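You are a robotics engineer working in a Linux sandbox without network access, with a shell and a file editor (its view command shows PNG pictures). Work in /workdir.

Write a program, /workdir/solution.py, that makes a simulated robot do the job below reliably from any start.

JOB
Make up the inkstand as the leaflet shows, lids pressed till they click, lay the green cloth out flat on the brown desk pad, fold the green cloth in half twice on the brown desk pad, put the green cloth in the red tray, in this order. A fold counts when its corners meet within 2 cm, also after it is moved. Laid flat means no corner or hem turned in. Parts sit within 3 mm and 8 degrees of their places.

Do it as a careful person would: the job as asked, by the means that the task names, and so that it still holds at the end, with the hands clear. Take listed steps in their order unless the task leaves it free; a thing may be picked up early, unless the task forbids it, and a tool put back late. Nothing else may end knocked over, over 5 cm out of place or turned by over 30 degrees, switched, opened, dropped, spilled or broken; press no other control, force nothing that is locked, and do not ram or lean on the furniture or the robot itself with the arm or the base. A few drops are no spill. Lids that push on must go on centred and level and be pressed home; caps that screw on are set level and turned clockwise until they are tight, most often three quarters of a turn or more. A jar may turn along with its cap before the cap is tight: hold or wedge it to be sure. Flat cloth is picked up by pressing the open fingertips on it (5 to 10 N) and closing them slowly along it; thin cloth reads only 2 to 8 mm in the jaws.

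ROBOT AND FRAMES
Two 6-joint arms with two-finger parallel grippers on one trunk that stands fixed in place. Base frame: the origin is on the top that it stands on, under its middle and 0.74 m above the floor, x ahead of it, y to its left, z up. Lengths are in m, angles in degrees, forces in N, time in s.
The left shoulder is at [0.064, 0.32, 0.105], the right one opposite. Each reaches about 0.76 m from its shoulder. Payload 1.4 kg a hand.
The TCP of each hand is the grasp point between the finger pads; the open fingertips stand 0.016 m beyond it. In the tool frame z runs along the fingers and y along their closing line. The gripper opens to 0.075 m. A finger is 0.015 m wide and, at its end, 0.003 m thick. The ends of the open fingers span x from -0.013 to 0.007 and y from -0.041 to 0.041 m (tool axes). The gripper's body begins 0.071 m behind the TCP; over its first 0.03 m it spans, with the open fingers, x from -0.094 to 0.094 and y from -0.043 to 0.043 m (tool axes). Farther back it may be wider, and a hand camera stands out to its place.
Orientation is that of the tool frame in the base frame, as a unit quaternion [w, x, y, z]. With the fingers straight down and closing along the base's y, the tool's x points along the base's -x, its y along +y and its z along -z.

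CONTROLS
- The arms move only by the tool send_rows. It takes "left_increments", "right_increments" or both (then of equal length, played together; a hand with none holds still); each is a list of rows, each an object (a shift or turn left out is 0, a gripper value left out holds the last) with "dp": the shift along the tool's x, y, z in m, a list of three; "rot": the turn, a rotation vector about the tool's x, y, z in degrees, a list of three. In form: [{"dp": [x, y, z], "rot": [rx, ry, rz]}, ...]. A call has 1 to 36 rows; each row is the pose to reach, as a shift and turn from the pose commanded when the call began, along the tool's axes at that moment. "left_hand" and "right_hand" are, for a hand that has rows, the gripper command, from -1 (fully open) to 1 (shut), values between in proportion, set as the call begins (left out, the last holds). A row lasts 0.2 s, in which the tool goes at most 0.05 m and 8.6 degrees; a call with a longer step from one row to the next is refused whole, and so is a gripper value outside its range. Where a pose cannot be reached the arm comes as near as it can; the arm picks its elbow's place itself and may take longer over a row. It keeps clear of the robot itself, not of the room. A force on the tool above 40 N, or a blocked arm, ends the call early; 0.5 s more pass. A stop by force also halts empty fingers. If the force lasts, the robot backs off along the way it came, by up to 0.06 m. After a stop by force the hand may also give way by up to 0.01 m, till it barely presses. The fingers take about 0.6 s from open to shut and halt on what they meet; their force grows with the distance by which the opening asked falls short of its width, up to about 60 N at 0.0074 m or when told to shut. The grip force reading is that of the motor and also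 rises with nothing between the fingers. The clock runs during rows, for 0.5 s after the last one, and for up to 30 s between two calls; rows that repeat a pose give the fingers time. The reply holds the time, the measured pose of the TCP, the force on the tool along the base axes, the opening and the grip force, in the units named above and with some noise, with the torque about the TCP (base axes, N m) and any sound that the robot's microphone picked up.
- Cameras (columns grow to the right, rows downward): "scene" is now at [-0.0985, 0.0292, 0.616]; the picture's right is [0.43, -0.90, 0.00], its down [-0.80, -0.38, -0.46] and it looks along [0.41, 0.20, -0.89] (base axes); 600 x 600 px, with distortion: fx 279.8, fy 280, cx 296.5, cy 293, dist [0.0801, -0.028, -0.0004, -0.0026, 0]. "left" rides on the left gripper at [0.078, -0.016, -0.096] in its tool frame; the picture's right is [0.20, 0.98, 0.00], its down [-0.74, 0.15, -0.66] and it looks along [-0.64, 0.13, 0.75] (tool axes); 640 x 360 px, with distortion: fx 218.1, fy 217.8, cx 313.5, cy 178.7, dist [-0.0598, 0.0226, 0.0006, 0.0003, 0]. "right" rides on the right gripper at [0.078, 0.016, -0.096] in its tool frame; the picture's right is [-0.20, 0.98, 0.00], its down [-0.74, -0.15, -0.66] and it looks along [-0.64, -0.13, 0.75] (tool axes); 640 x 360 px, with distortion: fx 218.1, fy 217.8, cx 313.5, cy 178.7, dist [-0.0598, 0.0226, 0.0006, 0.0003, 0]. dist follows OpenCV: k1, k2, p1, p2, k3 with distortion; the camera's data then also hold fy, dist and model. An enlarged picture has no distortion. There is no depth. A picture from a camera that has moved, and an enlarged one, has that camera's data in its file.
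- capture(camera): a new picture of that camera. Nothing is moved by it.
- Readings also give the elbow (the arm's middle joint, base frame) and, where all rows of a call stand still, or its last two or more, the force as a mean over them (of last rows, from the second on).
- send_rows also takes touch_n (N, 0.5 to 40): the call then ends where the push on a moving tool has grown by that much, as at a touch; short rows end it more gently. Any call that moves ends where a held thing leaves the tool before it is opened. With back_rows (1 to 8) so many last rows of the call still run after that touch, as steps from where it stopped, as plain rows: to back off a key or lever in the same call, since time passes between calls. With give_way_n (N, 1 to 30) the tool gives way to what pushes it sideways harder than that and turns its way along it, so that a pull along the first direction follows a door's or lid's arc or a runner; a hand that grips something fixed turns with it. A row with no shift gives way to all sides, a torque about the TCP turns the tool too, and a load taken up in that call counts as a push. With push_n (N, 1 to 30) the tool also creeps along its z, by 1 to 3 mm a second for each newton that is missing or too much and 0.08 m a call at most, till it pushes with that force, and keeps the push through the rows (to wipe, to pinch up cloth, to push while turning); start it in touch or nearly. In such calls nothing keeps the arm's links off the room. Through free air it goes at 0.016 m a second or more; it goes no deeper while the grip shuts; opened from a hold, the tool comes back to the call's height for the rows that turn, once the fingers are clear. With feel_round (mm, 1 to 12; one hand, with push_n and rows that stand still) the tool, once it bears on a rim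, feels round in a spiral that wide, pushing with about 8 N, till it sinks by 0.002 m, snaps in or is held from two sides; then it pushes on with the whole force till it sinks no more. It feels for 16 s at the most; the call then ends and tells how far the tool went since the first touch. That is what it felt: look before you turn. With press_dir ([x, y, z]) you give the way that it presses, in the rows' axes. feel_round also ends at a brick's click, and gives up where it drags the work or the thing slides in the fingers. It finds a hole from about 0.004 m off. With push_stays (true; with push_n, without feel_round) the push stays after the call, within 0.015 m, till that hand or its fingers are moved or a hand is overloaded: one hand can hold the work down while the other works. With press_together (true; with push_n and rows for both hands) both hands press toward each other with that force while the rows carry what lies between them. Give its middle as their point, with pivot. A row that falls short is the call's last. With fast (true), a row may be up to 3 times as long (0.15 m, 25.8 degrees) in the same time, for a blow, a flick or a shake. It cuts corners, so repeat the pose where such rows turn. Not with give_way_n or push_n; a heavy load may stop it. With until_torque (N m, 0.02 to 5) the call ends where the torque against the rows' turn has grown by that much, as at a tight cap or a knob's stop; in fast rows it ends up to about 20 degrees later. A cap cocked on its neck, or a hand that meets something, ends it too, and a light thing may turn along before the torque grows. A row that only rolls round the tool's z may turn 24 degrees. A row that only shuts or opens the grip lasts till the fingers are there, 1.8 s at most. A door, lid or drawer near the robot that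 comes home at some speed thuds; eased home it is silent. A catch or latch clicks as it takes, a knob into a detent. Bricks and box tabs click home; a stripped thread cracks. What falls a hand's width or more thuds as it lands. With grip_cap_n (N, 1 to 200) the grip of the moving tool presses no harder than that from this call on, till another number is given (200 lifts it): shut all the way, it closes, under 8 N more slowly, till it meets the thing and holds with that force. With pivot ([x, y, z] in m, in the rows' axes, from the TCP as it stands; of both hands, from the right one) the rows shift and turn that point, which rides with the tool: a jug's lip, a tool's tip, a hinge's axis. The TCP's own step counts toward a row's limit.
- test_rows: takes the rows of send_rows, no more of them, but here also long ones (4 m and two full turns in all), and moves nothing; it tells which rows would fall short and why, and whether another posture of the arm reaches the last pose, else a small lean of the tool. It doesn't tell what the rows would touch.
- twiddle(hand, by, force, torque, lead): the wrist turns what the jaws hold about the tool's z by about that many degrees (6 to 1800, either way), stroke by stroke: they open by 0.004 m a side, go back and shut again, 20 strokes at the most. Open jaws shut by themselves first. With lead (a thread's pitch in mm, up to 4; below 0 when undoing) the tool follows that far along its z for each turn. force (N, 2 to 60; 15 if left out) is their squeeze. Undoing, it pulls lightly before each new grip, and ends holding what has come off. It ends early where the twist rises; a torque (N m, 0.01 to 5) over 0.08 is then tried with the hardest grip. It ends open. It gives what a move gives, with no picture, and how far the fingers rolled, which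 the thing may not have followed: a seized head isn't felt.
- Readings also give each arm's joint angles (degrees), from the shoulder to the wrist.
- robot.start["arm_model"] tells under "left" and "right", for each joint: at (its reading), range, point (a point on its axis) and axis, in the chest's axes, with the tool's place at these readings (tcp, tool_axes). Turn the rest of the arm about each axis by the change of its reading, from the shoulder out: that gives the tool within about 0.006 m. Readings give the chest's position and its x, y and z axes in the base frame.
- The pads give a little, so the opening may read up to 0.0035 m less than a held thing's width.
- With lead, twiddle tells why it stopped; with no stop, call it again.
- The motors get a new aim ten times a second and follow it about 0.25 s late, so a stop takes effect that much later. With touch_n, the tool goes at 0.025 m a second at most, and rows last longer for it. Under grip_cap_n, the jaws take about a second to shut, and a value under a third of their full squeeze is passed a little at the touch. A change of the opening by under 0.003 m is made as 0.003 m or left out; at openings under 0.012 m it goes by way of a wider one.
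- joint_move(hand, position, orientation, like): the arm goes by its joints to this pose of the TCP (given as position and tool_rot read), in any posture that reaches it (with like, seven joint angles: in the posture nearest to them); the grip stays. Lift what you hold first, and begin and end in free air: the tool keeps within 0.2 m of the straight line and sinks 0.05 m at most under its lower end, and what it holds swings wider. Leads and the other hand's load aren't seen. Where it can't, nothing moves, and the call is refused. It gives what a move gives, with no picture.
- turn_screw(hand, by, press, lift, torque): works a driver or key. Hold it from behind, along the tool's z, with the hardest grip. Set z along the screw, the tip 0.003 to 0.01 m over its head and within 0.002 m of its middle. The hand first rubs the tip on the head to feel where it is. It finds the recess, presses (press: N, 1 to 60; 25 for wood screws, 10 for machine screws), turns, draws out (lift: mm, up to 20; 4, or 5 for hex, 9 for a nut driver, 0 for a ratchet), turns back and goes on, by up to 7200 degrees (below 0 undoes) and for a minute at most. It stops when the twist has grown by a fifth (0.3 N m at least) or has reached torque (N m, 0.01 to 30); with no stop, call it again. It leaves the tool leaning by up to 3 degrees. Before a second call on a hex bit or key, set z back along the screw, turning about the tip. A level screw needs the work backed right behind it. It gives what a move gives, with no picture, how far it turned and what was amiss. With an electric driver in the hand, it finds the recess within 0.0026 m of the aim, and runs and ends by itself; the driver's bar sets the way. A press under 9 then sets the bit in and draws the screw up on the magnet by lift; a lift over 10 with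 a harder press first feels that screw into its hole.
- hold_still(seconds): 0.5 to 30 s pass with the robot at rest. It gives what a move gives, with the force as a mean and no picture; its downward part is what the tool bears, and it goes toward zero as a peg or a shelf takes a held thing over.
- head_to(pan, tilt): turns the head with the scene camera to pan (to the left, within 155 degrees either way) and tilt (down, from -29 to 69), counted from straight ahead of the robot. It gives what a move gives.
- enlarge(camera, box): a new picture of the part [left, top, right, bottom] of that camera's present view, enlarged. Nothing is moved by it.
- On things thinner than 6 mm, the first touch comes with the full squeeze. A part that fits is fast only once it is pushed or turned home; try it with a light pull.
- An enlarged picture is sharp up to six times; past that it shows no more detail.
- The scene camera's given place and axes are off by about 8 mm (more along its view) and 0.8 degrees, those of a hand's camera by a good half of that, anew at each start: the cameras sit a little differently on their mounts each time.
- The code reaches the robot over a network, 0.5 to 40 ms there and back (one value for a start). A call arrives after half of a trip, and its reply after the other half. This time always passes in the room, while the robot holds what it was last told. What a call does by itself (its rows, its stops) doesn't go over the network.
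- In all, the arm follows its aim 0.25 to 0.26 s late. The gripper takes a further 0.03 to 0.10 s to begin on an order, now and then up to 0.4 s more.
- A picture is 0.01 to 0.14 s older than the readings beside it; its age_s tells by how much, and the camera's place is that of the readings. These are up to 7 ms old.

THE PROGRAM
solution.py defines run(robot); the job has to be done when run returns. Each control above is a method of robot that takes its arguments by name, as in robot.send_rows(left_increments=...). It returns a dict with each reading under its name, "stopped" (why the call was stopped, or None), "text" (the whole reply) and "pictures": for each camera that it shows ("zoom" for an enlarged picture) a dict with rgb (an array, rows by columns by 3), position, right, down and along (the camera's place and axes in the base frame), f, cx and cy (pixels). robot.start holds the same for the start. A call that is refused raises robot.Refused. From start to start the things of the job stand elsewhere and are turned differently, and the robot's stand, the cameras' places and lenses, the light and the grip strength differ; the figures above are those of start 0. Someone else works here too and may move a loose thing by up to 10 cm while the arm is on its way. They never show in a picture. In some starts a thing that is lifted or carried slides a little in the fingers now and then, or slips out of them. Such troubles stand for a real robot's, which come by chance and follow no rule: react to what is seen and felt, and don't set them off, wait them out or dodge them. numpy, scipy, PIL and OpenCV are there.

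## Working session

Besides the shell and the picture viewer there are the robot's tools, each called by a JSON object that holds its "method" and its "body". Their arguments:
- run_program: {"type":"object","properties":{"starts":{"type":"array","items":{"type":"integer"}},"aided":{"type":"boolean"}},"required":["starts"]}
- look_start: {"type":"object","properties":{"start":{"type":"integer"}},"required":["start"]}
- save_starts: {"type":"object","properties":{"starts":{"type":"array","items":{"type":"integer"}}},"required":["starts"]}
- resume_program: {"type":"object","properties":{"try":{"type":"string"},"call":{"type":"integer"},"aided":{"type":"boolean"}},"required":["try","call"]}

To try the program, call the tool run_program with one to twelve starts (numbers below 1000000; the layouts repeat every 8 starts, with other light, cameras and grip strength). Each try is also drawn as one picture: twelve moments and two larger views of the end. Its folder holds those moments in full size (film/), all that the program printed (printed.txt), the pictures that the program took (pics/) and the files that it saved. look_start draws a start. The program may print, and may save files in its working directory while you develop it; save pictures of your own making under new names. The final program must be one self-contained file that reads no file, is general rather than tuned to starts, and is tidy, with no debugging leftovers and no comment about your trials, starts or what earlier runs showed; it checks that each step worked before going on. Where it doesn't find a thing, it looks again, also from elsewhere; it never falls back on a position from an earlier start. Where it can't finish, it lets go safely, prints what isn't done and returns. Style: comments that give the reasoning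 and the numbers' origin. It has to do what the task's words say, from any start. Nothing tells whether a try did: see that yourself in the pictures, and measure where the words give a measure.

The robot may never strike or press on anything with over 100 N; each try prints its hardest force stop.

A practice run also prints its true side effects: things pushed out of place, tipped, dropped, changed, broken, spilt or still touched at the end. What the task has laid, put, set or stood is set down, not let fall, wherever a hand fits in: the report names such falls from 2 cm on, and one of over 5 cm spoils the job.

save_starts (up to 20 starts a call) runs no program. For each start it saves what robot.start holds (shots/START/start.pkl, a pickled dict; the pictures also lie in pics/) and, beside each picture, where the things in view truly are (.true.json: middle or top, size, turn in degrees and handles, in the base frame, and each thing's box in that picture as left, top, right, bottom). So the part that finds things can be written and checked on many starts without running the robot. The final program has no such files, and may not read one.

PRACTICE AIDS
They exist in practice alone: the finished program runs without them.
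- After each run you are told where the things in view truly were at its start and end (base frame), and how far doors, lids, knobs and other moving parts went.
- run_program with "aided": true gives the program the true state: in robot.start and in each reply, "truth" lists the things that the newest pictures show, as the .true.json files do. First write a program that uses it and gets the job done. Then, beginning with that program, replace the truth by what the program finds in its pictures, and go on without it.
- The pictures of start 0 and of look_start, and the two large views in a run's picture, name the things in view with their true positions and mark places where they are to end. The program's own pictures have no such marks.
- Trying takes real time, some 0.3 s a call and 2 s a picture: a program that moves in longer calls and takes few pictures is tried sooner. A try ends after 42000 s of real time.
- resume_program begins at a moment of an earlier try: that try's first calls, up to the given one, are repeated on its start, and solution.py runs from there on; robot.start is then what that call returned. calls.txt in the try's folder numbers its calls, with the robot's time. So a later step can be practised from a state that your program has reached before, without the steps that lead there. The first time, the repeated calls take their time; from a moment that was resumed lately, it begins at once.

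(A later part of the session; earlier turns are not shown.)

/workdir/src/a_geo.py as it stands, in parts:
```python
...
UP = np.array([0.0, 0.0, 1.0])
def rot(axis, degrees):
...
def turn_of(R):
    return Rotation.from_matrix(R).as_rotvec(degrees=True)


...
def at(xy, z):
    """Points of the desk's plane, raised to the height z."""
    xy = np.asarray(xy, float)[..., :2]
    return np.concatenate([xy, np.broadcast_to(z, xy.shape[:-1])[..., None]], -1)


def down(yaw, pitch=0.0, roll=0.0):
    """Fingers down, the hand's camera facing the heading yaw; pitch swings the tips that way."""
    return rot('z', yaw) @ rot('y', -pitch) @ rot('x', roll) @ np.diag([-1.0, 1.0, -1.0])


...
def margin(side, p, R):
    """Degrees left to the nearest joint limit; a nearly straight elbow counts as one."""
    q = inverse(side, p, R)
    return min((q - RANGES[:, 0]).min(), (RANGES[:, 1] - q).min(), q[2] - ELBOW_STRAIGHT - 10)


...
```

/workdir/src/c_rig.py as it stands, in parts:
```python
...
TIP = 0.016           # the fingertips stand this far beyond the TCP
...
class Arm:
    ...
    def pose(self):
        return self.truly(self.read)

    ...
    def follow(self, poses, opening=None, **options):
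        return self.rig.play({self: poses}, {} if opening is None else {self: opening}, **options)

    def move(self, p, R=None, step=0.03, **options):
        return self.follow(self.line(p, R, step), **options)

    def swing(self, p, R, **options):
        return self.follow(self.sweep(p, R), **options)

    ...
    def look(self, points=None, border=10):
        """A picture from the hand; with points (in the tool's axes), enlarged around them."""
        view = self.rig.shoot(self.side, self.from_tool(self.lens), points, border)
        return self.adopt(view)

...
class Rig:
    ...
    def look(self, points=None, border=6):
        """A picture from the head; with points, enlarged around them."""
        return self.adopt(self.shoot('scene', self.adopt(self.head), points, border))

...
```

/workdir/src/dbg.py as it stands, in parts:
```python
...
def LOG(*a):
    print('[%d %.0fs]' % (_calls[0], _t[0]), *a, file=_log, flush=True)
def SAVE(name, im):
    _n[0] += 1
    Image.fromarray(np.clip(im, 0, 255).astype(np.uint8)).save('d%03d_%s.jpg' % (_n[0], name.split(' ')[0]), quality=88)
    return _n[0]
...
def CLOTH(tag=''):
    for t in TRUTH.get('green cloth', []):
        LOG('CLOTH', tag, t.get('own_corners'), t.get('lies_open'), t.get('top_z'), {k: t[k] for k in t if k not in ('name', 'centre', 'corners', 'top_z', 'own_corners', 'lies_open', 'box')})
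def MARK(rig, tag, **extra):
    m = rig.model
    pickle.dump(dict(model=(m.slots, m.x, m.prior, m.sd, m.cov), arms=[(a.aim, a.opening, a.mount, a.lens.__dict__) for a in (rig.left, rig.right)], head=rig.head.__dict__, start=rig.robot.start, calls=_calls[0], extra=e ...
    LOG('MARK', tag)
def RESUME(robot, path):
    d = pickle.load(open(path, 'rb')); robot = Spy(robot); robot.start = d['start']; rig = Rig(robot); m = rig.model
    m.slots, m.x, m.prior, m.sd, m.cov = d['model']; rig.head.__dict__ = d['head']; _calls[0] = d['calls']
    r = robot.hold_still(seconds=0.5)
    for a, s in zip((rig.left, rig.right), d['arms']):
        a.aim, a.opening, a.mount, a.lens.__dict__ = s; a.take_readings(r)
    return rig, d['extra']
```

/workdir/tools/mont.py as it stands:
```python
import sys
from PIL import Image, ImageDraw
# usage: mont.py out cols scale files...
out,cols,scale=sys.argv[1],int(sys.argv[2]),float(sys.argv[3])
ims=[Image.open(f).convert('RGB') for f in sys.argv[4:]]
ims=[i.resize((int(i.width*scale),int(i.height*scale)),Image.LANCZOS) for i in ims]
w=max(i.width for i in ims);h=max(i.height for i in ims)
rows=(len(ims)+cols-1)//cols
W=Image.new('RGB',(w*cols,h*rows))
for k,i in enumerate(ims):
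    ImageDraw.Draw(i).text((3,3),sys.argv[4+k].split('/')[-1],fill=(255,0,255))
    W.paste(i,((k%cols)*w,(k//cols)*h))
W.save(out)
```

```bash
cd /workdir && cat src/dbg.py src/exp.py tools/b.sh tools/last.sh; cat runs/010_start0/calls.txt | tail -8
```

```text
# ---- development only
import time, pickle, os, sys
from PIL import Image
np.set_printoptions(precision=4, suppress=True, linewidth=220)
_n = [0]; _log = open('log.txt', 'a'); _T0 = time.time(); _calls = [0]; _t = [0.0]; TRUTH = {}
def LOG(*a):
    print('[%d %.0fs]' % (_calls[0], _t[0]), *a, file=_log, flush=True)
def SAVE(name, im):
    _n[0] += 1
    Image.fromarray(np.clip(im, 0, 255).astype(np.uint8)).save('d%03d_%s.jpg' % (_n[0], name.split(' ')[0]), quality=88)
    return _n[0]
def DRAW(v, Es, sc=1):
    im = cv2.resize(np.clip(v.rgb if hasattr(v, 'rgb') else v, 0, 255).astype(np.uint8), None, fx=sc, fy=sc, interpolation=cv2.INTER_CUBIC)
    for E, col in zip(Es, [(0, 255, 0), (255, 0, 255), (0, 255, 255), (0, 0, 255)] * 9):
        for q in np.asarray(E).reshape(-1, 2):
            cv2.circle(im, tuple(int(round(t)) for t in np.clip((q + 0.5) * sc - 0.5, -9, 9999)), 1, col, -1)
    return im
def DEBUG_FIT(name, fit):
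    uv = fit.outline(fit.x)[:, 0]
    im = DRAW(fit.view, [uv[fit.found], uv[~fit.found]])
    im[cv2.Canny((fit.hidden * 255).astype(np.uint8), 50, 100) > 0] = (0, 0, 255)
    k = SAVE(name, im)
    LOG('fit', k, name, 'n', fit.count, 'share %.2f surprise %.1f rms %.2f' % (fit.share, fit.surprise, fit.misfit(fit.x).std() if fit.count else 0))
class Spy:
    def __init__(s, robot):
        s._r = robot; s.start = robot.start; s.Refused = robot.Refused; s.note(robot.start)
    def note(s, r):
        T = r.get('truth') or []
        if isinstance(T, dict): T = T.get('things', [])
        for n in set(t['name'] for t in T): TRUTH[n] = [t for t in T if t['name'] == n]
    def __getattr__(s, k):
        def f(**kw):
            r = getattr(s._r, k)(**kw); _calls[0] += 1; _t[0] = r.get('t', _t[0]); s.note(r)
            if k not in ('capture', 'enlarge'):
                extra = [l for l in r['text'].split('\n') if not l.startswith(('left_', 'right_', 'chest', 'head', 't:', 'left joints allow', 'right joints allow'))]
                if extra: LOG('   >>', k, extra)
            return r
        return f
def CLOTH(tag=''):
    for t in TRUTH.get('green cloth', []):
        LOG('CLOTH', tag, t.get('own_corners'), t.get('lies_open'), t.get('top_z'), {k: t[k] for k in t if k not in ('name', 'centre', 'corners', 'top_z', 'own_corners', 'lies_open', 'box')})
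def MARK(rig, tag, **extra):
    m = rig.model
    pickle.dump(dict(model=(m.slots, m.x, m.prior, m.sd, m.cov), arms=[(a.aim, a.opening, a.mount, a.lens.__dict__) for a in (rig.left, rig.right)], head=rig.head.__dict__, start=rig.robot.start, calls=_calls[0], extra=extra), open('mark_%s.pkl' % tag, 'wb'))
    LOG('MARK', tag)
def RESUME(robot, path):
    d = pickle.load(open(path, 'rb')); robot = Spy(robot); robot.start = d['start']; rig = Rig(robot); m = rig.model
    m.slots, m.x, m.prior, m.sd, m.cov = d['model']; rig.head.__dict__ = d['head']; _calls[0] = d['calls']
    r = robot.hold_still(seconds=0.5)
    for a, s in zip((rig.left, rig.right), d['arms']):
        a.aim, a.opening, a.mount, a.lens.__dict__ = s; a.take_readings(r)
    return rig, d['extra']
def run(robot):
    print(os.getcwd(), os.path.exists('/workdir/NOTES.md'))
    rig = Rig(Spy(robot)); L, R = rig.left, rig.right
    rig.turn_head(30, 60)
    print(learn_pad(rig), rig.model['pad'], rig.model['head camera'])
    R.swing([0.36, -0.03, 0.17], down(50, 25))
    R.swing([0.33, 0.03, 0.12], down(85, 15))
    print(learn_fingertips(R))
    for p, o in [([0.33, 0.03, 0.12], (85, 15)), ([0.30, -0.06, 0.15], (70, 5)), ([0.20, -0.04, 0.15], (120, 5)), ([0.28, 0.04, 0.14], (10, 5, 15)), ([0.32, 0.06, 0.22], (60, 30)), ([0.34, 0.16, 0.12], (60, 30)), ([0.33, -0.05, 0.10], (140, 0, -15))]:
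        LOG(R.margin(p, down(*o)))
        R.swing(p, down(*o)); learn_from(R, [PAD_MARK])
    R.swing([0.38, -0.25, 0.15], down(10, 10))
    L.swing([0.2, 0.55, 0.2], down(20, 25))
    L.swing([0.33, 0.33, 0.2], down(0, 25))
    L.swing([0.33, 0.28, 0.12], down(-85))
    print(learn_fingertips(L))
    for p, o in [([0.33, 0.28, 0.12], (-85, 0)), ([0.31, 0.12, 0.13], (-45, 5)), ([0.28, 0.22, 0.16], (0, 5)), ([0.31, 0.33, 0.15], (45, 5)), ([0.18, 0.10, 0.14], (-100, 10))]:
        LOG(L.margin(p, down(*o)))
        L.swing(p, down(*o)); learn_from(L, [PAD_MARK])
    L.swing([0.33, 0.33, 0.2], down(0, 25))
    L.swing([0.10, 0.60, 0.2], down(80, 25))
    m = rig.model
    for k in m.slots:
        if 'play' not in k: LOG(k, m[k], '\n   sd', np.sqrt(np.diag(m.belief([k])[1])))
    MARK(rig, 'cal')
#!/bin/bash
cd /workdir/src; cat [a-y]_*.py dbg.py ${1:-exp.py} > ../solution.py; python3 -m py_compile ../solution.py
#!/bin/bash
# montage of the newest run's own pictures: last.sh cols scale [pattern]
d=$(ls -d /workdir/runs/* | sort | tail -1)
python3 /workdir/tools/mont.py /workdir/pics/m.png $1 $2 $(ls $d/pics/*.png | grep -v /000_ | grep -E "${3:-zoom|left|right}")
echo $d
39 53.0 s send_rows
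40 53.0 s capture
41 55.6 s send_rows
42 55.6 s capture
43 61.0 s send_rows
44 61.0 s capture
45 65.2 s send_rows
46 68.5 s send_rows
```

```bash
cd /workdir && ls runs/010_start0 runs/010_start0/pics | head -80; cat shots/0/pics/000_scene.true.json | head -80
```

```text
runs/010_start0:
calls.txt
d001_pad.jpg
d002_learn.jpg
d003_learn.jpg
d004_learn.jpg
d005_learn.jpg
d006_learn.jpg
d007_learn.jpg
d008_learn.jpg
d009_learn.jpg
d010_learn.jpg
d011_learn.jpg
d012_learn.jpg
d013_learn.jpg
film
film.png
log.txt
mark_cal.pkl
pics
printed.txt
solution.py

runs/010_start0/pics:
000_left.json
000_left.png
000_right.json
000_right.png
000_scene.json
000_scene.png
002_scene.json
002_scene.png
003_scene.json
003_scene.png
004_zoom.json
004_zoom.png
009_zoom.json
009_zoom.png
011_zoom.json
011_zoom.png
015_right.json
015_right.png
017_right.json
017_right.png
019_right.json
019_right.png
022_right.json
022_right.png
024_right.json
024_right.png
026_right.json
026_right.png
029_right.json
029_right.png
037_zoom.json
037_zoom.png
039_zoom.json
039_zoom.png
043_left.json
043_left.png
045_left.json
045_left.png
048_left.json
048_left.png
050_left.json
050_left.png
053_left.json
053_left.png
{"time_s": 0.0, "things": [{"name": "inkstand base", "centre": [0.11, 0.538, 0.015], "size": [0.236, 0.08, 0.03], "yaw": 94.0, "tilt": 0, "foot_top_z": [0.0, 0.03], "box": [94, 226, 169, 282]}, {"name": "inkwell", "centre": [0.278, 0.631, 0.027], "size": [0.038, 0.038, 0.043], "yaw": 97.0, "tilt": 0, "foot_top_z": [0.005, 0.048], "box": [150, 185, 170, 207]}, {"name": "pen socket", "centre": [0.375, 0.525, 0.022], "size": [0.02, 0.02, 0.034], "yaw": 92.0, "tilt": 0, "foot_top_z": [0.005, 0.039], "box": [206, 180, 216, 194]}, {"name": "desk pen", "centre": [0.355, 0.474, 0.066], "size": [0.012, 0.012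, 0.122], "yaw": 92.0, "tilt": 0, "foot_top_z": [0.005, 0.127], "box": [211, 165, 223, 196]}, {"name": "inkwell", "centre": [0.35, 0.634, 0.027], "size": [0.038, 0.038, 0.043], "yaw": 88.0, "tilt": 0, "foot_top_z": [0.005, 0.048], "box": [161, 169, 185, 191]}, {"name": "pen socket", "centre": [0.259, 0.522, 0.022], "size": [0.02, 0.02, 0.034], "yaw": 92.0, "tilt": 0, "foot_top_z": [0.005, 0.039], "box": [181, 207, 193, 222]}, {"name": "desk pen", "centre": [0.283, 0.471, 0.066], "size": [0.012, 0.012, 0.122], "yaw": 92.0, "tilt": 0, "foot_top_z": [0.005, 0.127], "box": [195, 183, 210, 213]}, {"name": "sand shaker", "centre": [0.317, 0.524, 0.028], "size": [0.024, 0.024, 0.045], "yaw": 92.0, "tilt": 0, "foot_top_z": [0.005, 0.05], "box": [193, 191, 203, 208]}, {"name": "inkwell lid", "centre": [0.351, 0.574, 0.015], "size": [0.028, 0.028, 0.019], "yaw": 92.0, "tilt": 0, "foot_top_z": [0.005, 0.024], "box": [187, 183, 196, 195]}, {"name": "inkwell lid", "centre": [0.279, 0.571, 0.015], "size": [0.028, 0.028, 0.019], "yaw": 92.0, "tilt": 0, "foot_top_z": [0.005, 0.024], "box": [172, 200, 185, 212]}, {"name": "green cloth", "centre": [0.185, 0.217, 0.025], "corners": [[0.128, 0.3, 0.001], [0.128, 0.157, 0.008], [0.276, 0.157, 0.006], [0.256, 0.236, 0.001]], "top_z": 0.092, "own_corners": [[0.276, 0.157, 0.006], [0.256, 0.236, 0.001], [0.128, 0.3, 0.001], [0.152, 0.144, 0.001]], "lies_open": 0.18, "box": [235, 257, 313, 312]}, {"name": "brown desk pad", "top": [0.2, 0.215, 0.0], "size": [0.42, 0.42], "yaw": 90.0}, {"name": "red tray inside", "top": [0.235, -0.137, 0.005], "size": [0.226, 0.226], "yaw": 90.0}, {"name": "inkstand leaflet", "centre": [-0.139, 0.569, 0.133], "size": [0.42, 0.193, 0.265], "yaw": 78.0, "tilt": 0, "foot_top_z": [0.0, 0.265], "box": [-24, 248, 162, 447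]}, {"name": "red tray", "centre": [0.235, -0.137, 0.011], "size": [0.24, 0.24, 0.022], "yaw": 90.0, "tilt": 0, "foot_top_z": [0.0, 0.022], "box": [354, 264, 493, 404]}, {"name": "inkstand parts tray", "centre": [0.316, 0.558, 0.019], "size": [0.23, 0.19, 0.037], "yaw": 92.0, "tilt": 0, "foot_top_z": [0.0, 0.037], "box": [155, 165, 243, 240]}]}
```

View /workdir/start0/pics/000_scene.png

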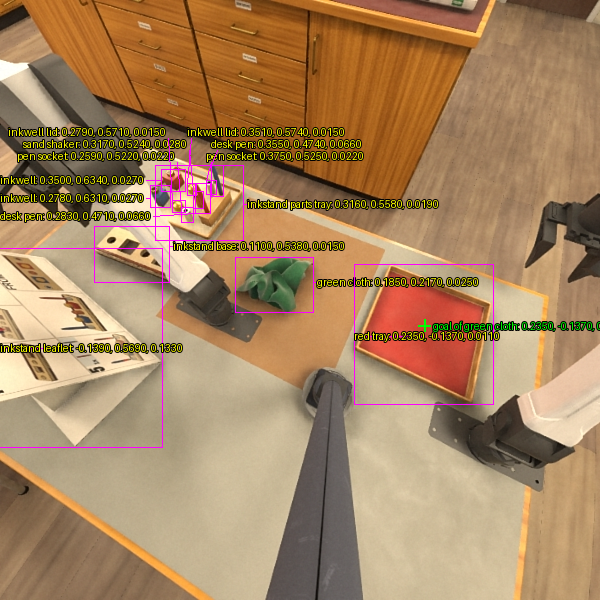

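```bash
cd /workdir && python3 tools/mont.py pics/m.png 2 1 runs/010_start0/pics/004_zoom.png runs/010_start0/pics/015_right.png runs/010_start0/pics/026_right.png runs/010_start0/pics/043_left.png runs/010_start0/pics/048_left.png runs/010_start0/pics/053_left.png
```

```text
(no output)
```

View /workdir/pics/m.png

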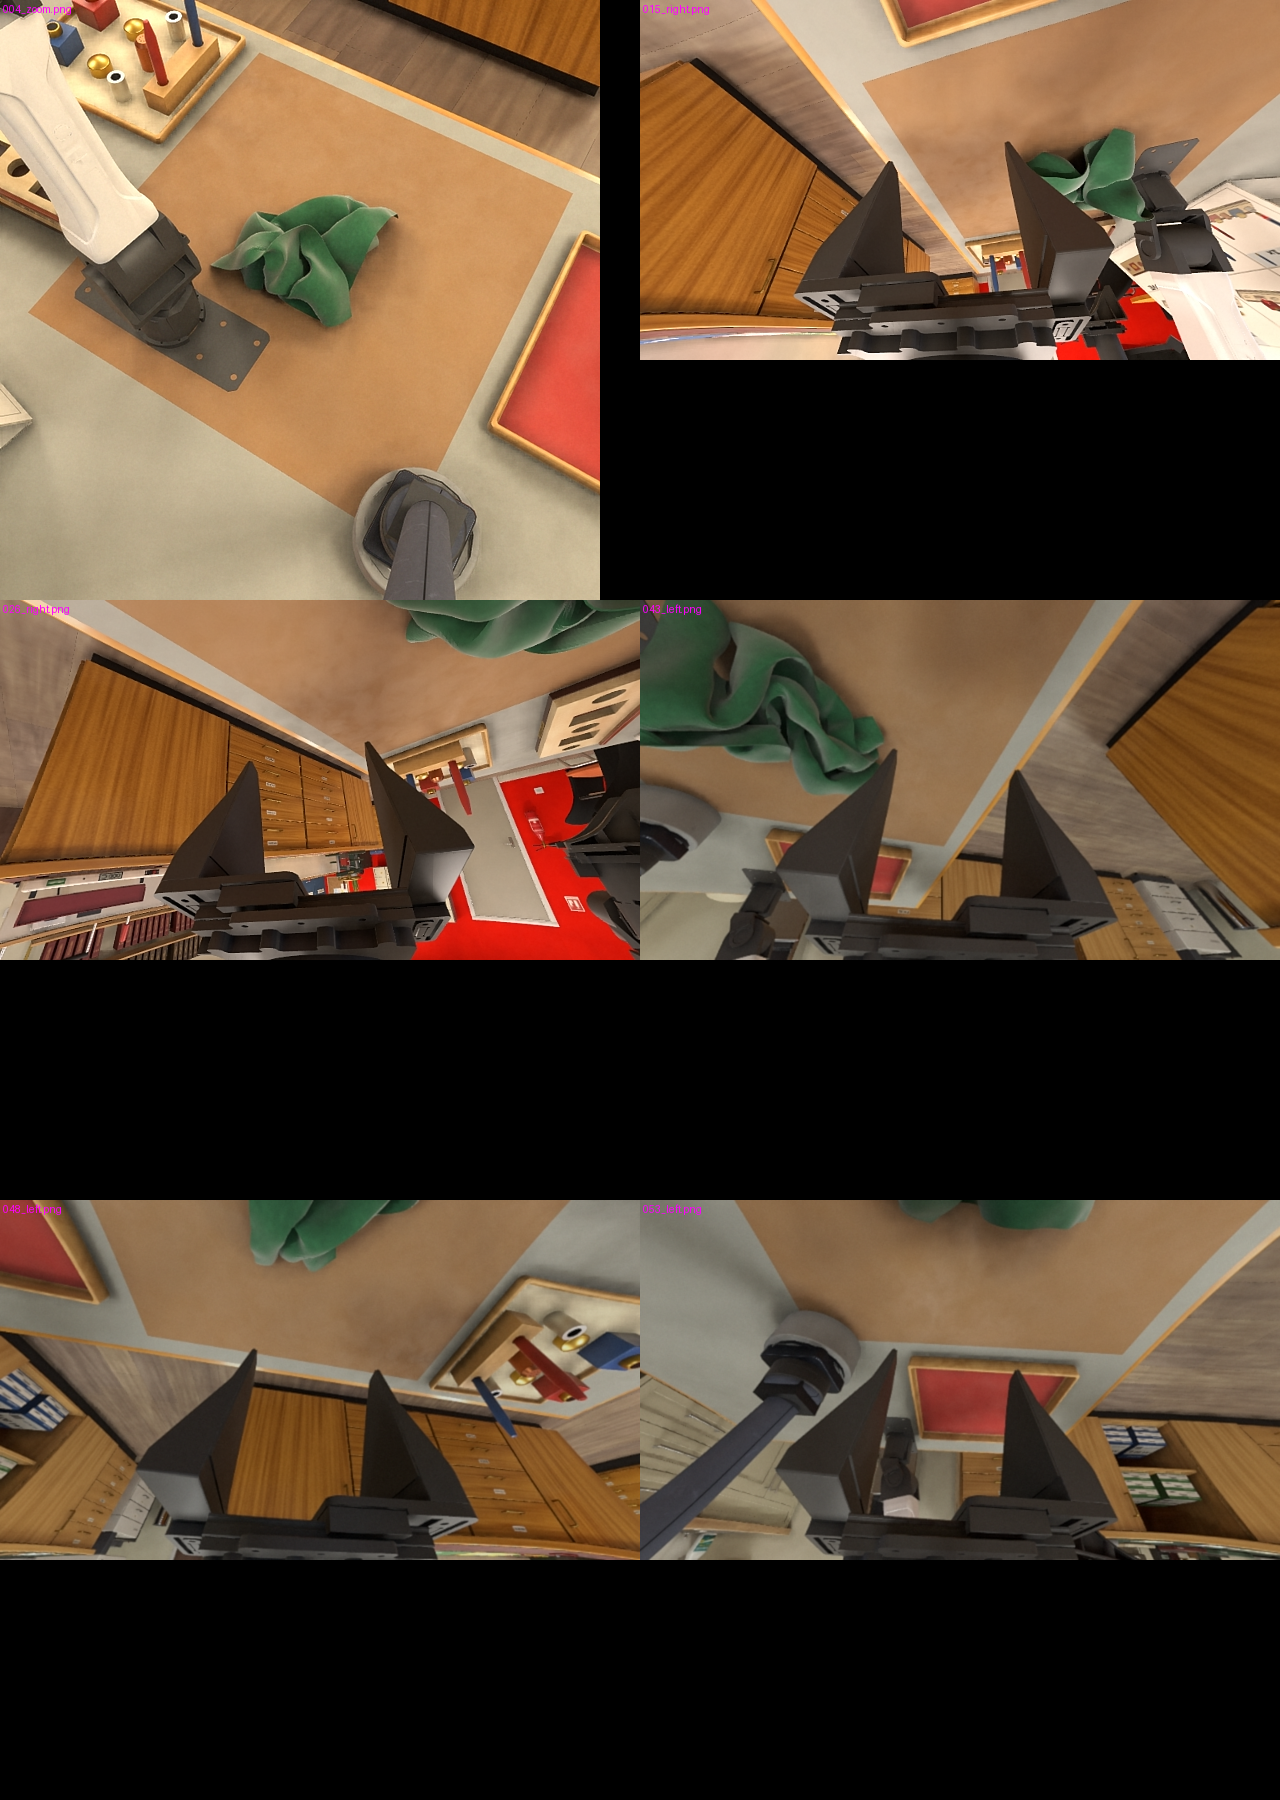

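```bash
cd /workdir && cp src/exp.py src/exp_cal.txt && cat > src/exp.py <<'EOF'
TIPS = np.array([0.004, 0.0, TIP])
def over(tip, R):
    return np.asarray(tip, float) - R @ TIPS, R
def pinch(arm, xy, R, opening=0.04, z=0.10):
    arm.swing(*over(at(xy, z), R), opening=opening)
    arm.move(*over(at(xy, 0.008), R), step=0.015)
    LOG('low', arm.pose[0], arm.force)
    d = (arm.aim[1].T @ -UP).tolist()
    arm.follow([arm.goal] * 6, rest=0, push_n=7, press_dir=d)
    LOG('pressed', arm.pose[0] + arm.pose[1] @ TIPS, arm.force)
    SAVE('pressed', arm.look().rgb)
    arm.follow([arm.goal] * 8, 0.0, rest=0, push_n=7, press_dir=d, grip_cap_n=40)
    LOG('shut', arm.pose[0] + arm.pose[1] @ TIPS, arm.force, arm.width)
    SAVE('shut', arm.look().rgb)
PADBOX = at(np.array([[0, 0], [0.42, 0], [0.42, 0.42], [0, 0.42]]), 0.0)
def SHOT(rig, tag, z=0.0):
    v = rig.look(np.r_[PADBOX, at(np.array([[0.25, 0.15]]), z)]); SAVE(tag, v.rgb); CLOTH(tag); return v
def run(robot):
    rig, _ = RESUME(robot, '/workdir/runs/010_start0/mark_cal.pkl'); L, R = rig.left, rig.right
    SHOT(rig, 'start')
    R.swing([0.36, -0.03, 0.17], down(50, 25))
    pinch(R, [0.258, 0.172], down(65, 25), 0.045)
    R.move([0.28, 0.14, 0.12], down(65, 25), step=0.02); LOG(R.width)
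    SHOT(rig, 'lift1')
    R.move([0.28, 0.14, 0.32], down(65, 55), step=0.02); LOG(R.width)
    SHOT(rig, 'lift2', 0.3)
    R.move([0.28, 0.16, 0.46], down(65, 90), step=0.02); LOG(R.width)
    SHOT(rig, 'lift3', 0.46)
    rig.robot.hold_still(seconds=2)
    SAVE('whole', rig.look().rgb); CLOTH('hang')
    MARK(rig, 'hang')
EOF
tools/b.sh
```

```text
(no output)
```

{"method": "resume_program", "body": {"try": "010_start0", "call": 46, "aided": true}}

```text
start 0: the program ran to its end; ended at 93 s after 17 calls; force stops 0; side effects: signing cloth is still touched; picture: runs/011_start0/film.png
truly, at the start (base frame, m): inkstand base middle [0.11, 0.538, 0.015], turned 94.0 degrees; inkwell middle [0.278, 0.631, 0.027], turned 97.0 degrees; pen socket middle [0.375, 0.525, 0.022], turned 92.0 degrees; desk pen middle [0.355, 0.474, 0.066], turned 92.0 degrees; inkwell middle [0.35, 0.634, 0.027], turned 88.0 degrees; pen socket middle [0.259, 0.522, 0.022], turned 92.0 degrees; desk pen middle [0.283, 0.471, 0.066], turned 92.0 degrees; sand shaker middle [0.317, 0.524, 0.028], turned 92.0 degrees; inkwell lid middle [0.351, 0.574, 0.015], turned 92.0 degrees; inkwell lid middle [0.279, 0.571, 0.015], turned 92.0 degrees; green cloth middle [0.185, 0.217, 0.025], its own corners [[0.276, 0.157, 0.006], [0.256, 0.236, 0.001], [0.128, 0.3, 0.001], [0.152, 0.144, 0.001]], 18% lying open; brown desk pad top [0.2, 0.215, 0.0], turned 90.0 degrees; red tray inside top [0.235, -0.137, 0.005], turned 90.0 degrees; inkstand leaflet middle [-0.139, 0.569, 0.133], turned 78.0 degrees; red tray middle [0.235, -0.137, 0.011], turned 90.0 degrees; inkstand parts tray middle [0.316, 0.558, 0.019], turned 92.0 degrees
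truly, at the end (base frame, m): inkstand base middle [0.11, 0.538, 0.015], turned 94.0 degrees; inkwell middle [0.278, 0.631, 0.027], turned 97.0 degrees; pen socket middle [0.375, 0.525, 0.022], turned 92.0 degrees; desk pen middle [0.355, 0.474, 0.066], turned 92.0 degrees; inkwell middle [0.35, 0.634, 0.027], turned 88.0 degrees; pen socket middle [0.259, 0.522, 0.022], turned 92.0 degrees; desk pen middle [0.283, 0.471, 0.066], turned 92.0 degrees; sand shaker middle [0.317, 0.524, 0.028], turned 92.0 degrees; inkwell lid middle [0.351, 0.574, 0.015], turned 92.0 degrees; green cloth middle [0.286, 0.197, 0.274], its own corners [[0.297, 0.128, 0.422], [0.316, 0.158, 0.187], [0.231, 0.171, 0.079], [0.322, 0.193, 0.217]], 11% lying open; brown desk pad top [0.2, 0.215, 0.0], turned 90.0 degrees; red tray inside top [0.235, -0.137, 0.005], turned 90.0 degrees; inkstand leaflet middle [-0.139, 0.569, 0.133], turned 78.0 degrees; inkstand parts tray middle [0.316, 0.558, 0.019], turned 92.0 degrees
```

```bash
cd /workdir && cat > tools/d.sh <<'EOF'
#!/bin/bash
# montage of the debug pictures of a run: d.sh cols scale [pattern] [run]
d=${4:-$(ls -d /workdir/runs/* | sort | tail -1)}
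[ -d $d ] || d=/workdir/runs/$d
python3 /workdir/tools/mont.py /workdir/pics/m.png $1 $2 $(ls $d/d*.jpg | grep -E "${3:-.}")
echo $d
EOF
chmod +x tools/d.sh; tools/d.sh 3 1; cat runs/011_start0/log.txt; cat tools/mont.py; head -3 runs/011_start0/calls.txt; tail -2 runs/011_start0/calls.txt
```

```text
/workdir/runs/011_start0
[48 70s] CLOTH start [[0.276, 0.157, 0.006], [0.256, 0.236, 0.001], [0.128, 0.3, 0.001], [0.152, 0.144, 0.001]] 0.18 0.092 {}
[51 77s] low [0.2571 0.1695 0.0263] [0.3 0.  1.3]
[52 79s] pressed [0.2581 0.1742 0.0051] [1.  2.1 9.1]
[54 82s] shut [0.2572 0.1803 0.0045] [-1.6 -3.1  8.5] 0.0014
[56 84s] 0.0014
[57 84s] CLOTH lift1 [[0.3, 0.089, 0.1], [0.273, 0.241, 0.004], [0.144, 0.278, 0.001], [0.2, 0.118, 0.004]] 0.21 0.113 {}
[58 88s] 0.0014
[59 88s] CLOTH lift2 [[0.284, 0.094, 0.295], [0.293, 0.119, 0.034], [0.137, 0.229, 0.001], [0.306, 0.146, 0.062]] 0.14 0.313 {}
[60 90s] 0.0014
[61 90s] CLOTH lift3 [[0.297, 0.128, 0.422], [0.307, 0.151, 0.188], [0.218, 0.188, 0.08], [0.321, 0.184, 0.217]] 0.11 0.456 {}
[63 93s] CLOTH hang [[0.297, 0.128, 0.422], [0.316, 0.158, 0.187], [0.231, 0.171, 0.079], [0.322, 0.193, 0.217]] 0.11 0.456 {}
[63 93s] MARK hang
import sys
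from PIL import Image, ImageDraw
# usage: mont.py out cols scale files...
out,cols,scale=sys.argv[1],int(sys.argv[2]),float(sys.argv[3])
ims=[Image.open(f).convert('RGB') for f in sys.argv[4:]]
ims=[i.resize((int(i.width*scale),int(i.height*scale)),Image.LANCZOS) for i in ims]
w=max(i.width for i in ims);h=max(i.height for i in ims)
rows=(len(ims)+cols-1)//cols
W=Image.new('RGB',(w*cols,h*rows))
for k,i in enumerate(ims):
    ImageDraw.Draw(i).text((3,3),sys.argv[4+k].split('/')[-1],fill=(255,0,255))
    W.paste(i,((k%cols)*w,(k//cols)*h))
W.save(out)
1 1.1 s head_to
2 1.1 s capture
3 1.1 s capture
62 92.7 s hold_still
63 92.7 s capture
```

View /workdir/pics/m.png

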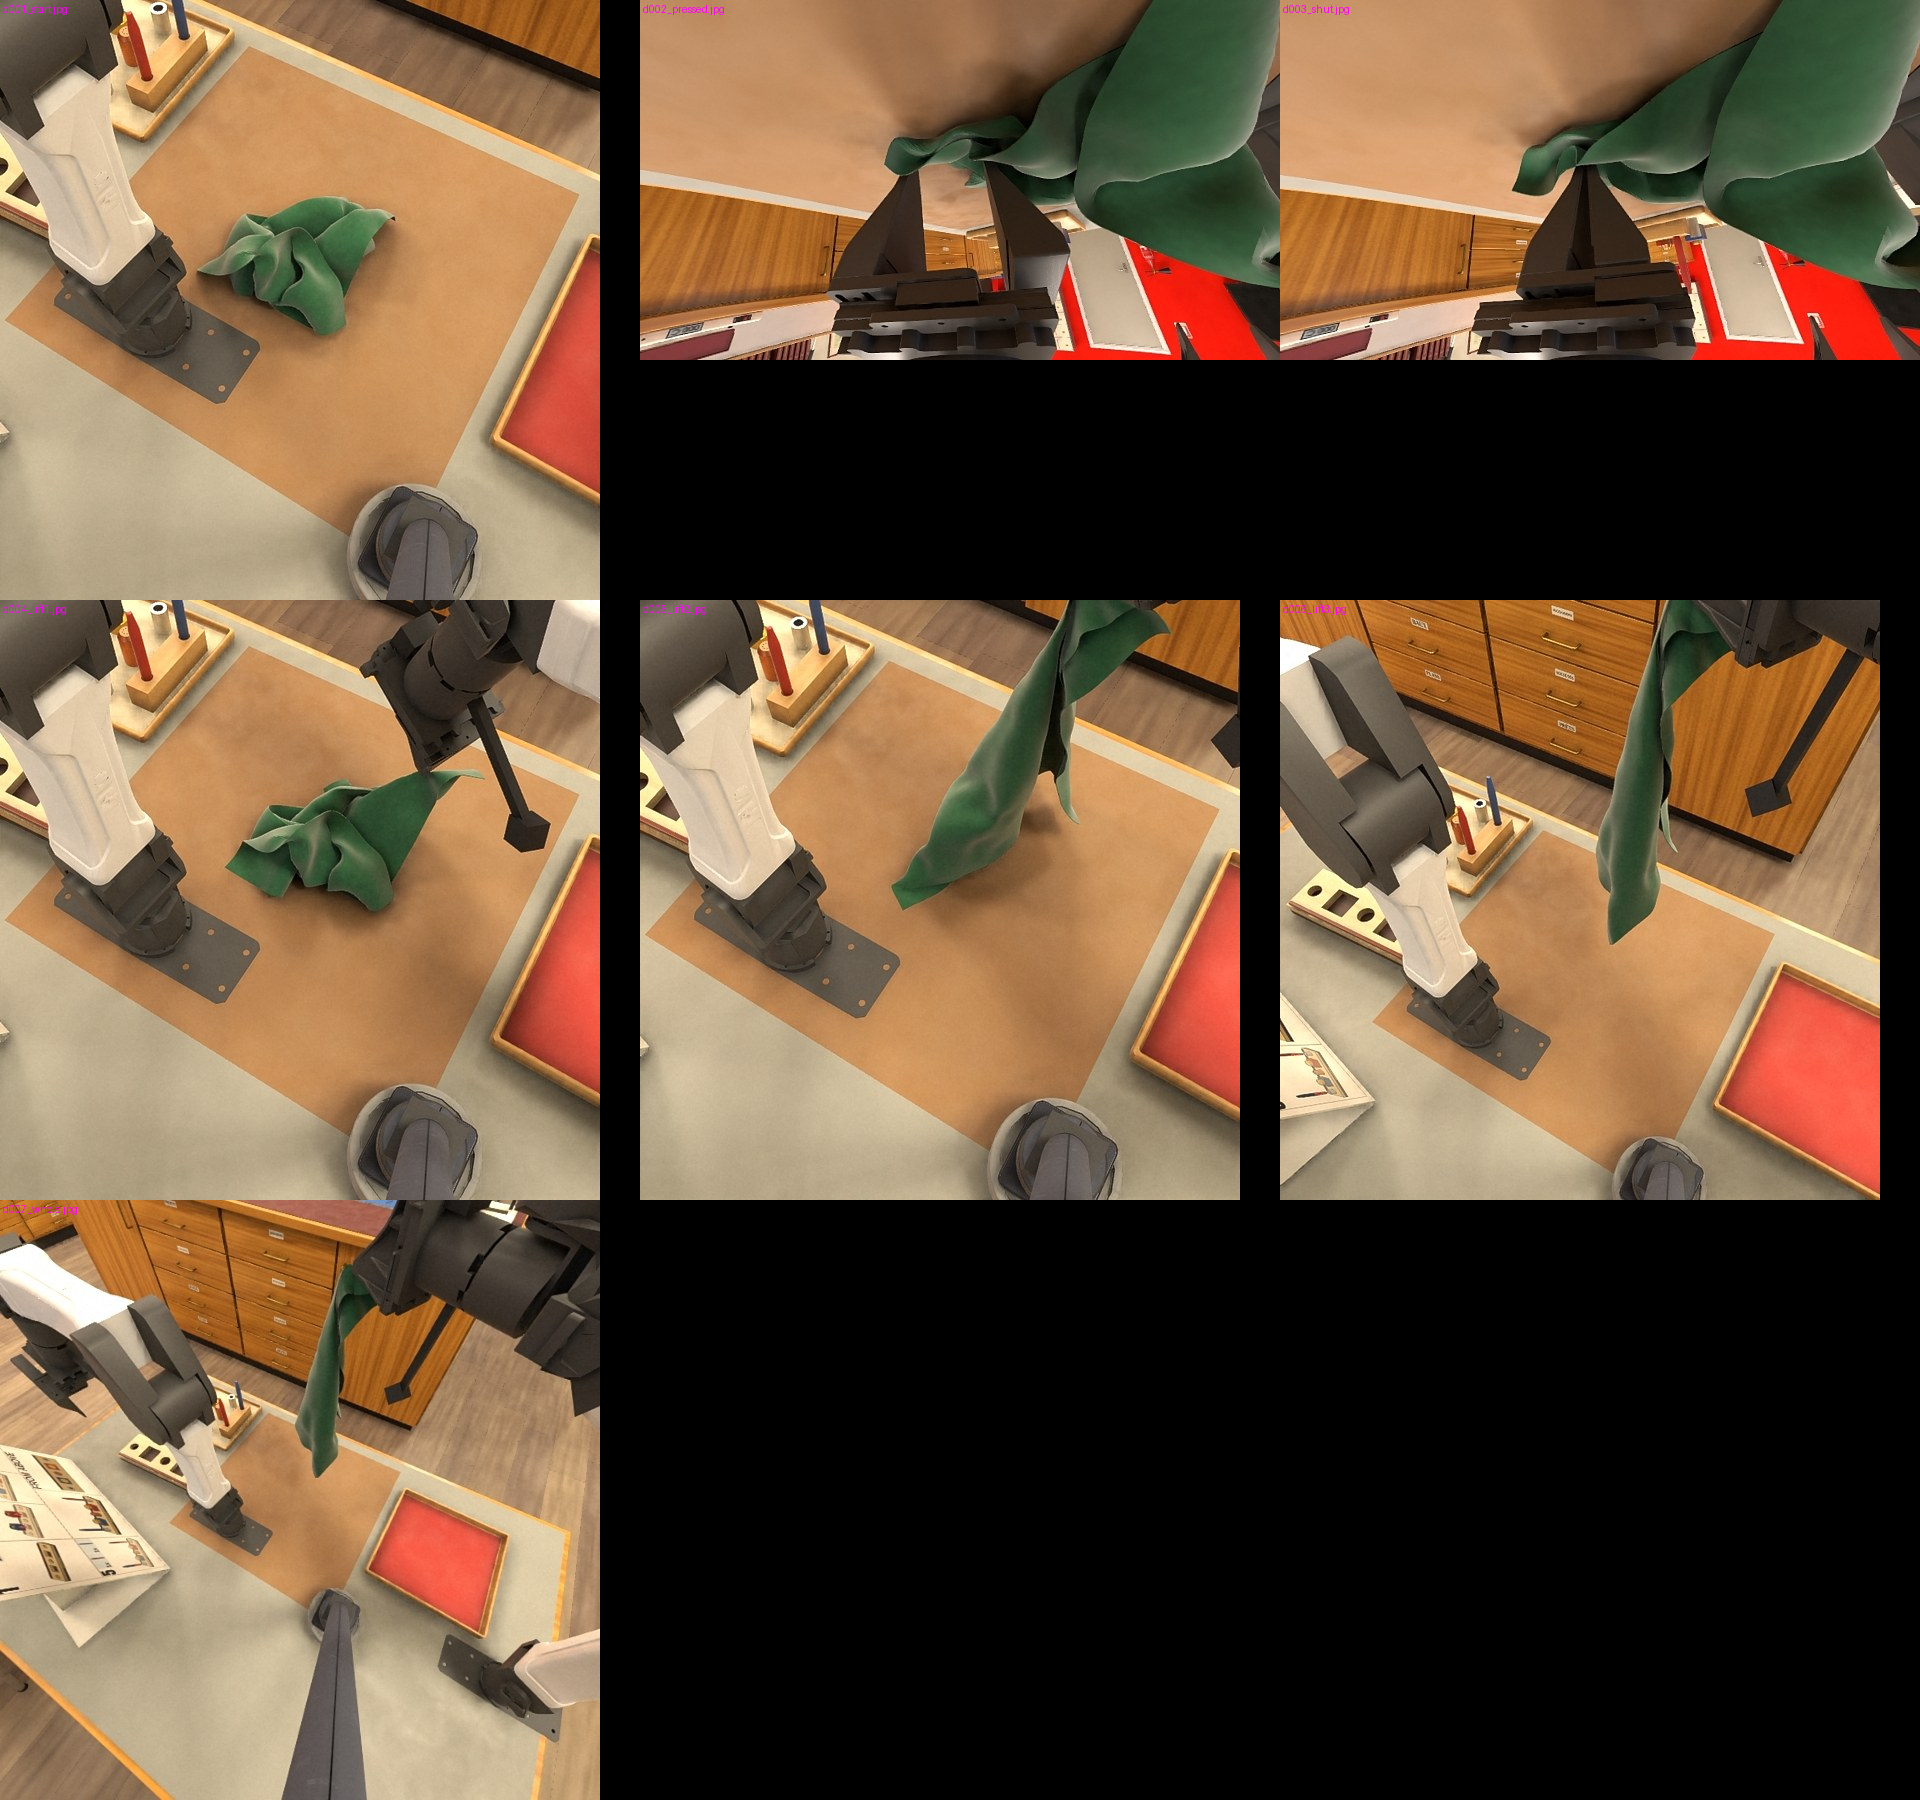

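```bash
cd /workdir && cat >> src/dbg.py <<'EOF'
PADBOX = at(np.array([[0, 0], [0.45, 0], [0.45, 0.42], [0.1, 0.42]]), 0.0)
def SHOT(rig, tag, z=0.0):
    v = rig.look(np.r_[PADBOX, at(np.array([[0.25, 0.15]]), z)]); SAVE(tag, v.rgb); CLOTH(tag); return v
def CORNERS():
    return np.array(TRUTH['green cloth'][0]['own_corners'])
def TEST(arm, poses):
    rows = [{'dp': (arm.aim[1].T @ (p - arm.aim[0])).tolist(), 'rot': turn_of(arm.aim[1].T @ R).tolist()} for p, R in map(arm.as_read, poses)]
    return arm.rig.robot._r.test_rows(**{arm.side + '_increments': rows})['text']
EOF
cat > src/e_tmp.py <<'EOF'
TIPS = np.array([0.004, 0.0, TIP])
def over(tip, R):
    return np.asarray(tip, float) - R @ TIPS, R
def tips(arm):
    return arm.pose[0] + arm.pose[1] @ TIPS
def pinch(arm, xy, R, opening=0.04, z=0.10, pics=True):
    arm.swing(*over(at(xy, z), R), opening=opening)
    arm.move(*over(at(xy, 0.008), R), step=0.015)
    LOG('low', tips(arm), arm.force)
    d = (arm.aim[1].T @ -UP).tolist()
    arm.follow([arm.goal] * 6, rest=0, push_n=7, press_dir=d)
    LOG('pressed', tips(arm), arm.force)
    if pics: SAVE('pressed', arm.look().rgb)
    arm.follow([arm.goal] * 8, 0.0, rest=0, push_n=7, press_dir=d, grip_cap_n=40)
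    LOG('shut', tips(arm), arm.force, arm.width)
    if pics: SAVE('shut', arm.look().rgb)
EOF
cat > src/exp.py <<'EOF'
def run(robot):
    rig, _ = RESUME(robot, '/workdir/runs/011_start0/mark_hang.pkl'); L, R = rig.left, rig.right
    R.move([0.30, 0.28, 0.40], down(68, 85), step=0.02)
    SHOT(rig, 'a', 0.3)
    R.move([0.29, 0.10, 0.22], down(65, 50), step=0.02)
    SHOT(rig, 'b')
    R.move([0.28, -0.06, 0.08], down(65, 10), step=0.02)
    SHOT(rig, 'c')
    L.swing([0.30, 0.40, 0.15], down(20, 10))
    for yaw in (0, -90, 90):
        for tilt in (0, 15, 30, 45):
            Rr = rot('y', tilt) @ down(yaw)
            ok = []
            for x in (0.2, 0.18, 0.16, 0.145, 0.13, 0.12):
                pose = over([x, 0.29, 0.01], Rr)
                txt = TEST(L, [over([0.25, 0.29, 0.02], down(yaw)), pose])
                ok.append((x, int(L.margin(*pose)), txt[:150]))
            LOG(yaw, tilt, *ok)
    L.swing([0.10, 0.60, 0.2], down(80, 25))
    MARK(rig, 'kite')
EOF
tools/b.sh
```

```text
(no output)
```

{"method": "resume_program", "body": {"try": "011_start0", "call": 63, "aided": true}}

```text
start 0: the program ran to its end; ended at 108 s after 81 calls; force stops 0; side effects: signing cloth is still touched; picture: runs/012_start0/film.png
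truly, at the start (base frame, m): inkstand base middle [0.11, 0.538, 0.015], turned 94.0 degrees; inkwell middle [0.278, 0.631, 0.027], turned 97.0 degrees; pen socket middle [0.375, 0.525, 0.022], turned 92.0 degrees; desk pen middle [0.355, 0.474, 0.066], turned 92.0 degrees; inkwell middle [0.35, 0.634, 0.027], turned 88.0 degrees; pen socket middle [0.259, 0.522, 0.022], turned 92.0 degrees; desk pen middle [0.283, 0.471, 0.066], turned 92.0 degrees; sand shaker middle [0.317, 0.524, 0.028], turned 92.0 degrees; inkwell lid middle [0.351, 0.574, 0.015], turned 92.0 degrees; inkwell lid middle [0.279, 0.571, 0.015], turned 92.0 degrees; green cloth middle [0.185, 0.217, 0.025], its own corners [[0.276, 0.157, 0.006], [0.256, 0.236, 0.001], [0.128, 0.3, 0.001], [0.152, 0.144, 0.001]], 18% lying open; brown desk pad top [0.2, 0.215, 0.0], turned 90.0 degrees; red tray inside top [0.235, -0.137, 0.005], turned 90.0 degrees; inkstand leaflet middle [-0.139, 0.569, 0.133], turned 78.0 degrees; red tray middle [0.235, -0.137, 0.011], turned 90.0 degrees; inkstand parts tray middle [0.316, 0.558, 0.019], turned 92.0 degrees
truly, at the end (base frame, m): inkstand base middle [0.11, 0.538, 0.015], turned 94.0 degrees; inkwell middle [0.278, 0.631, 0.027], turned 97.0 degrees; pen socket middle [0.375, 0.525, 0.022], turned 92.0 degrees; desk pen middle [0.355, 0.474, 0.066], turned 92.0 degrees; inkwell middle [0.35, 0.634, 0.027], turned 88.0 degrees; pen socket middle [0.259, 0.522, 0.022], turned 92.0 degrees; desk pen middle [0.283, 0.471, 0.066], turned 92.0 degrees; sand shaker middle [0.317, 0.524, 0.028], turned 92.0 degrees; inkwell lid middle [0.351, 0.574, 0.015], turned 92.0 degrees; inkwell lid middle [0.279, 0.571, 0.015], turned 92.0 degrees; green cloth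 middle [0.292, 0.105, 0.014], its own corners [[0.299, -0.101, 0.063], [0.316, 0.149, 0.002], [0.253, 0.286, 0.001], [0.331, 0.155, 0.003]], 41% lying open; brown desk pad top [0.2, 0.215, 0.0], turned 90.0 degrees; red tray inside top [0.235, -0.137, 0.005], turned 90.0 degrees; red tray middle [0.235, -0.137, 0.011], turned 90.0 degrees; inkstand leaflet middle [-0.139, 0.569, 0.133], turned 78.0 degrees; inkstand parts tray middle [0.316, 0.558, 0.019], turned 92.0 degrees
```

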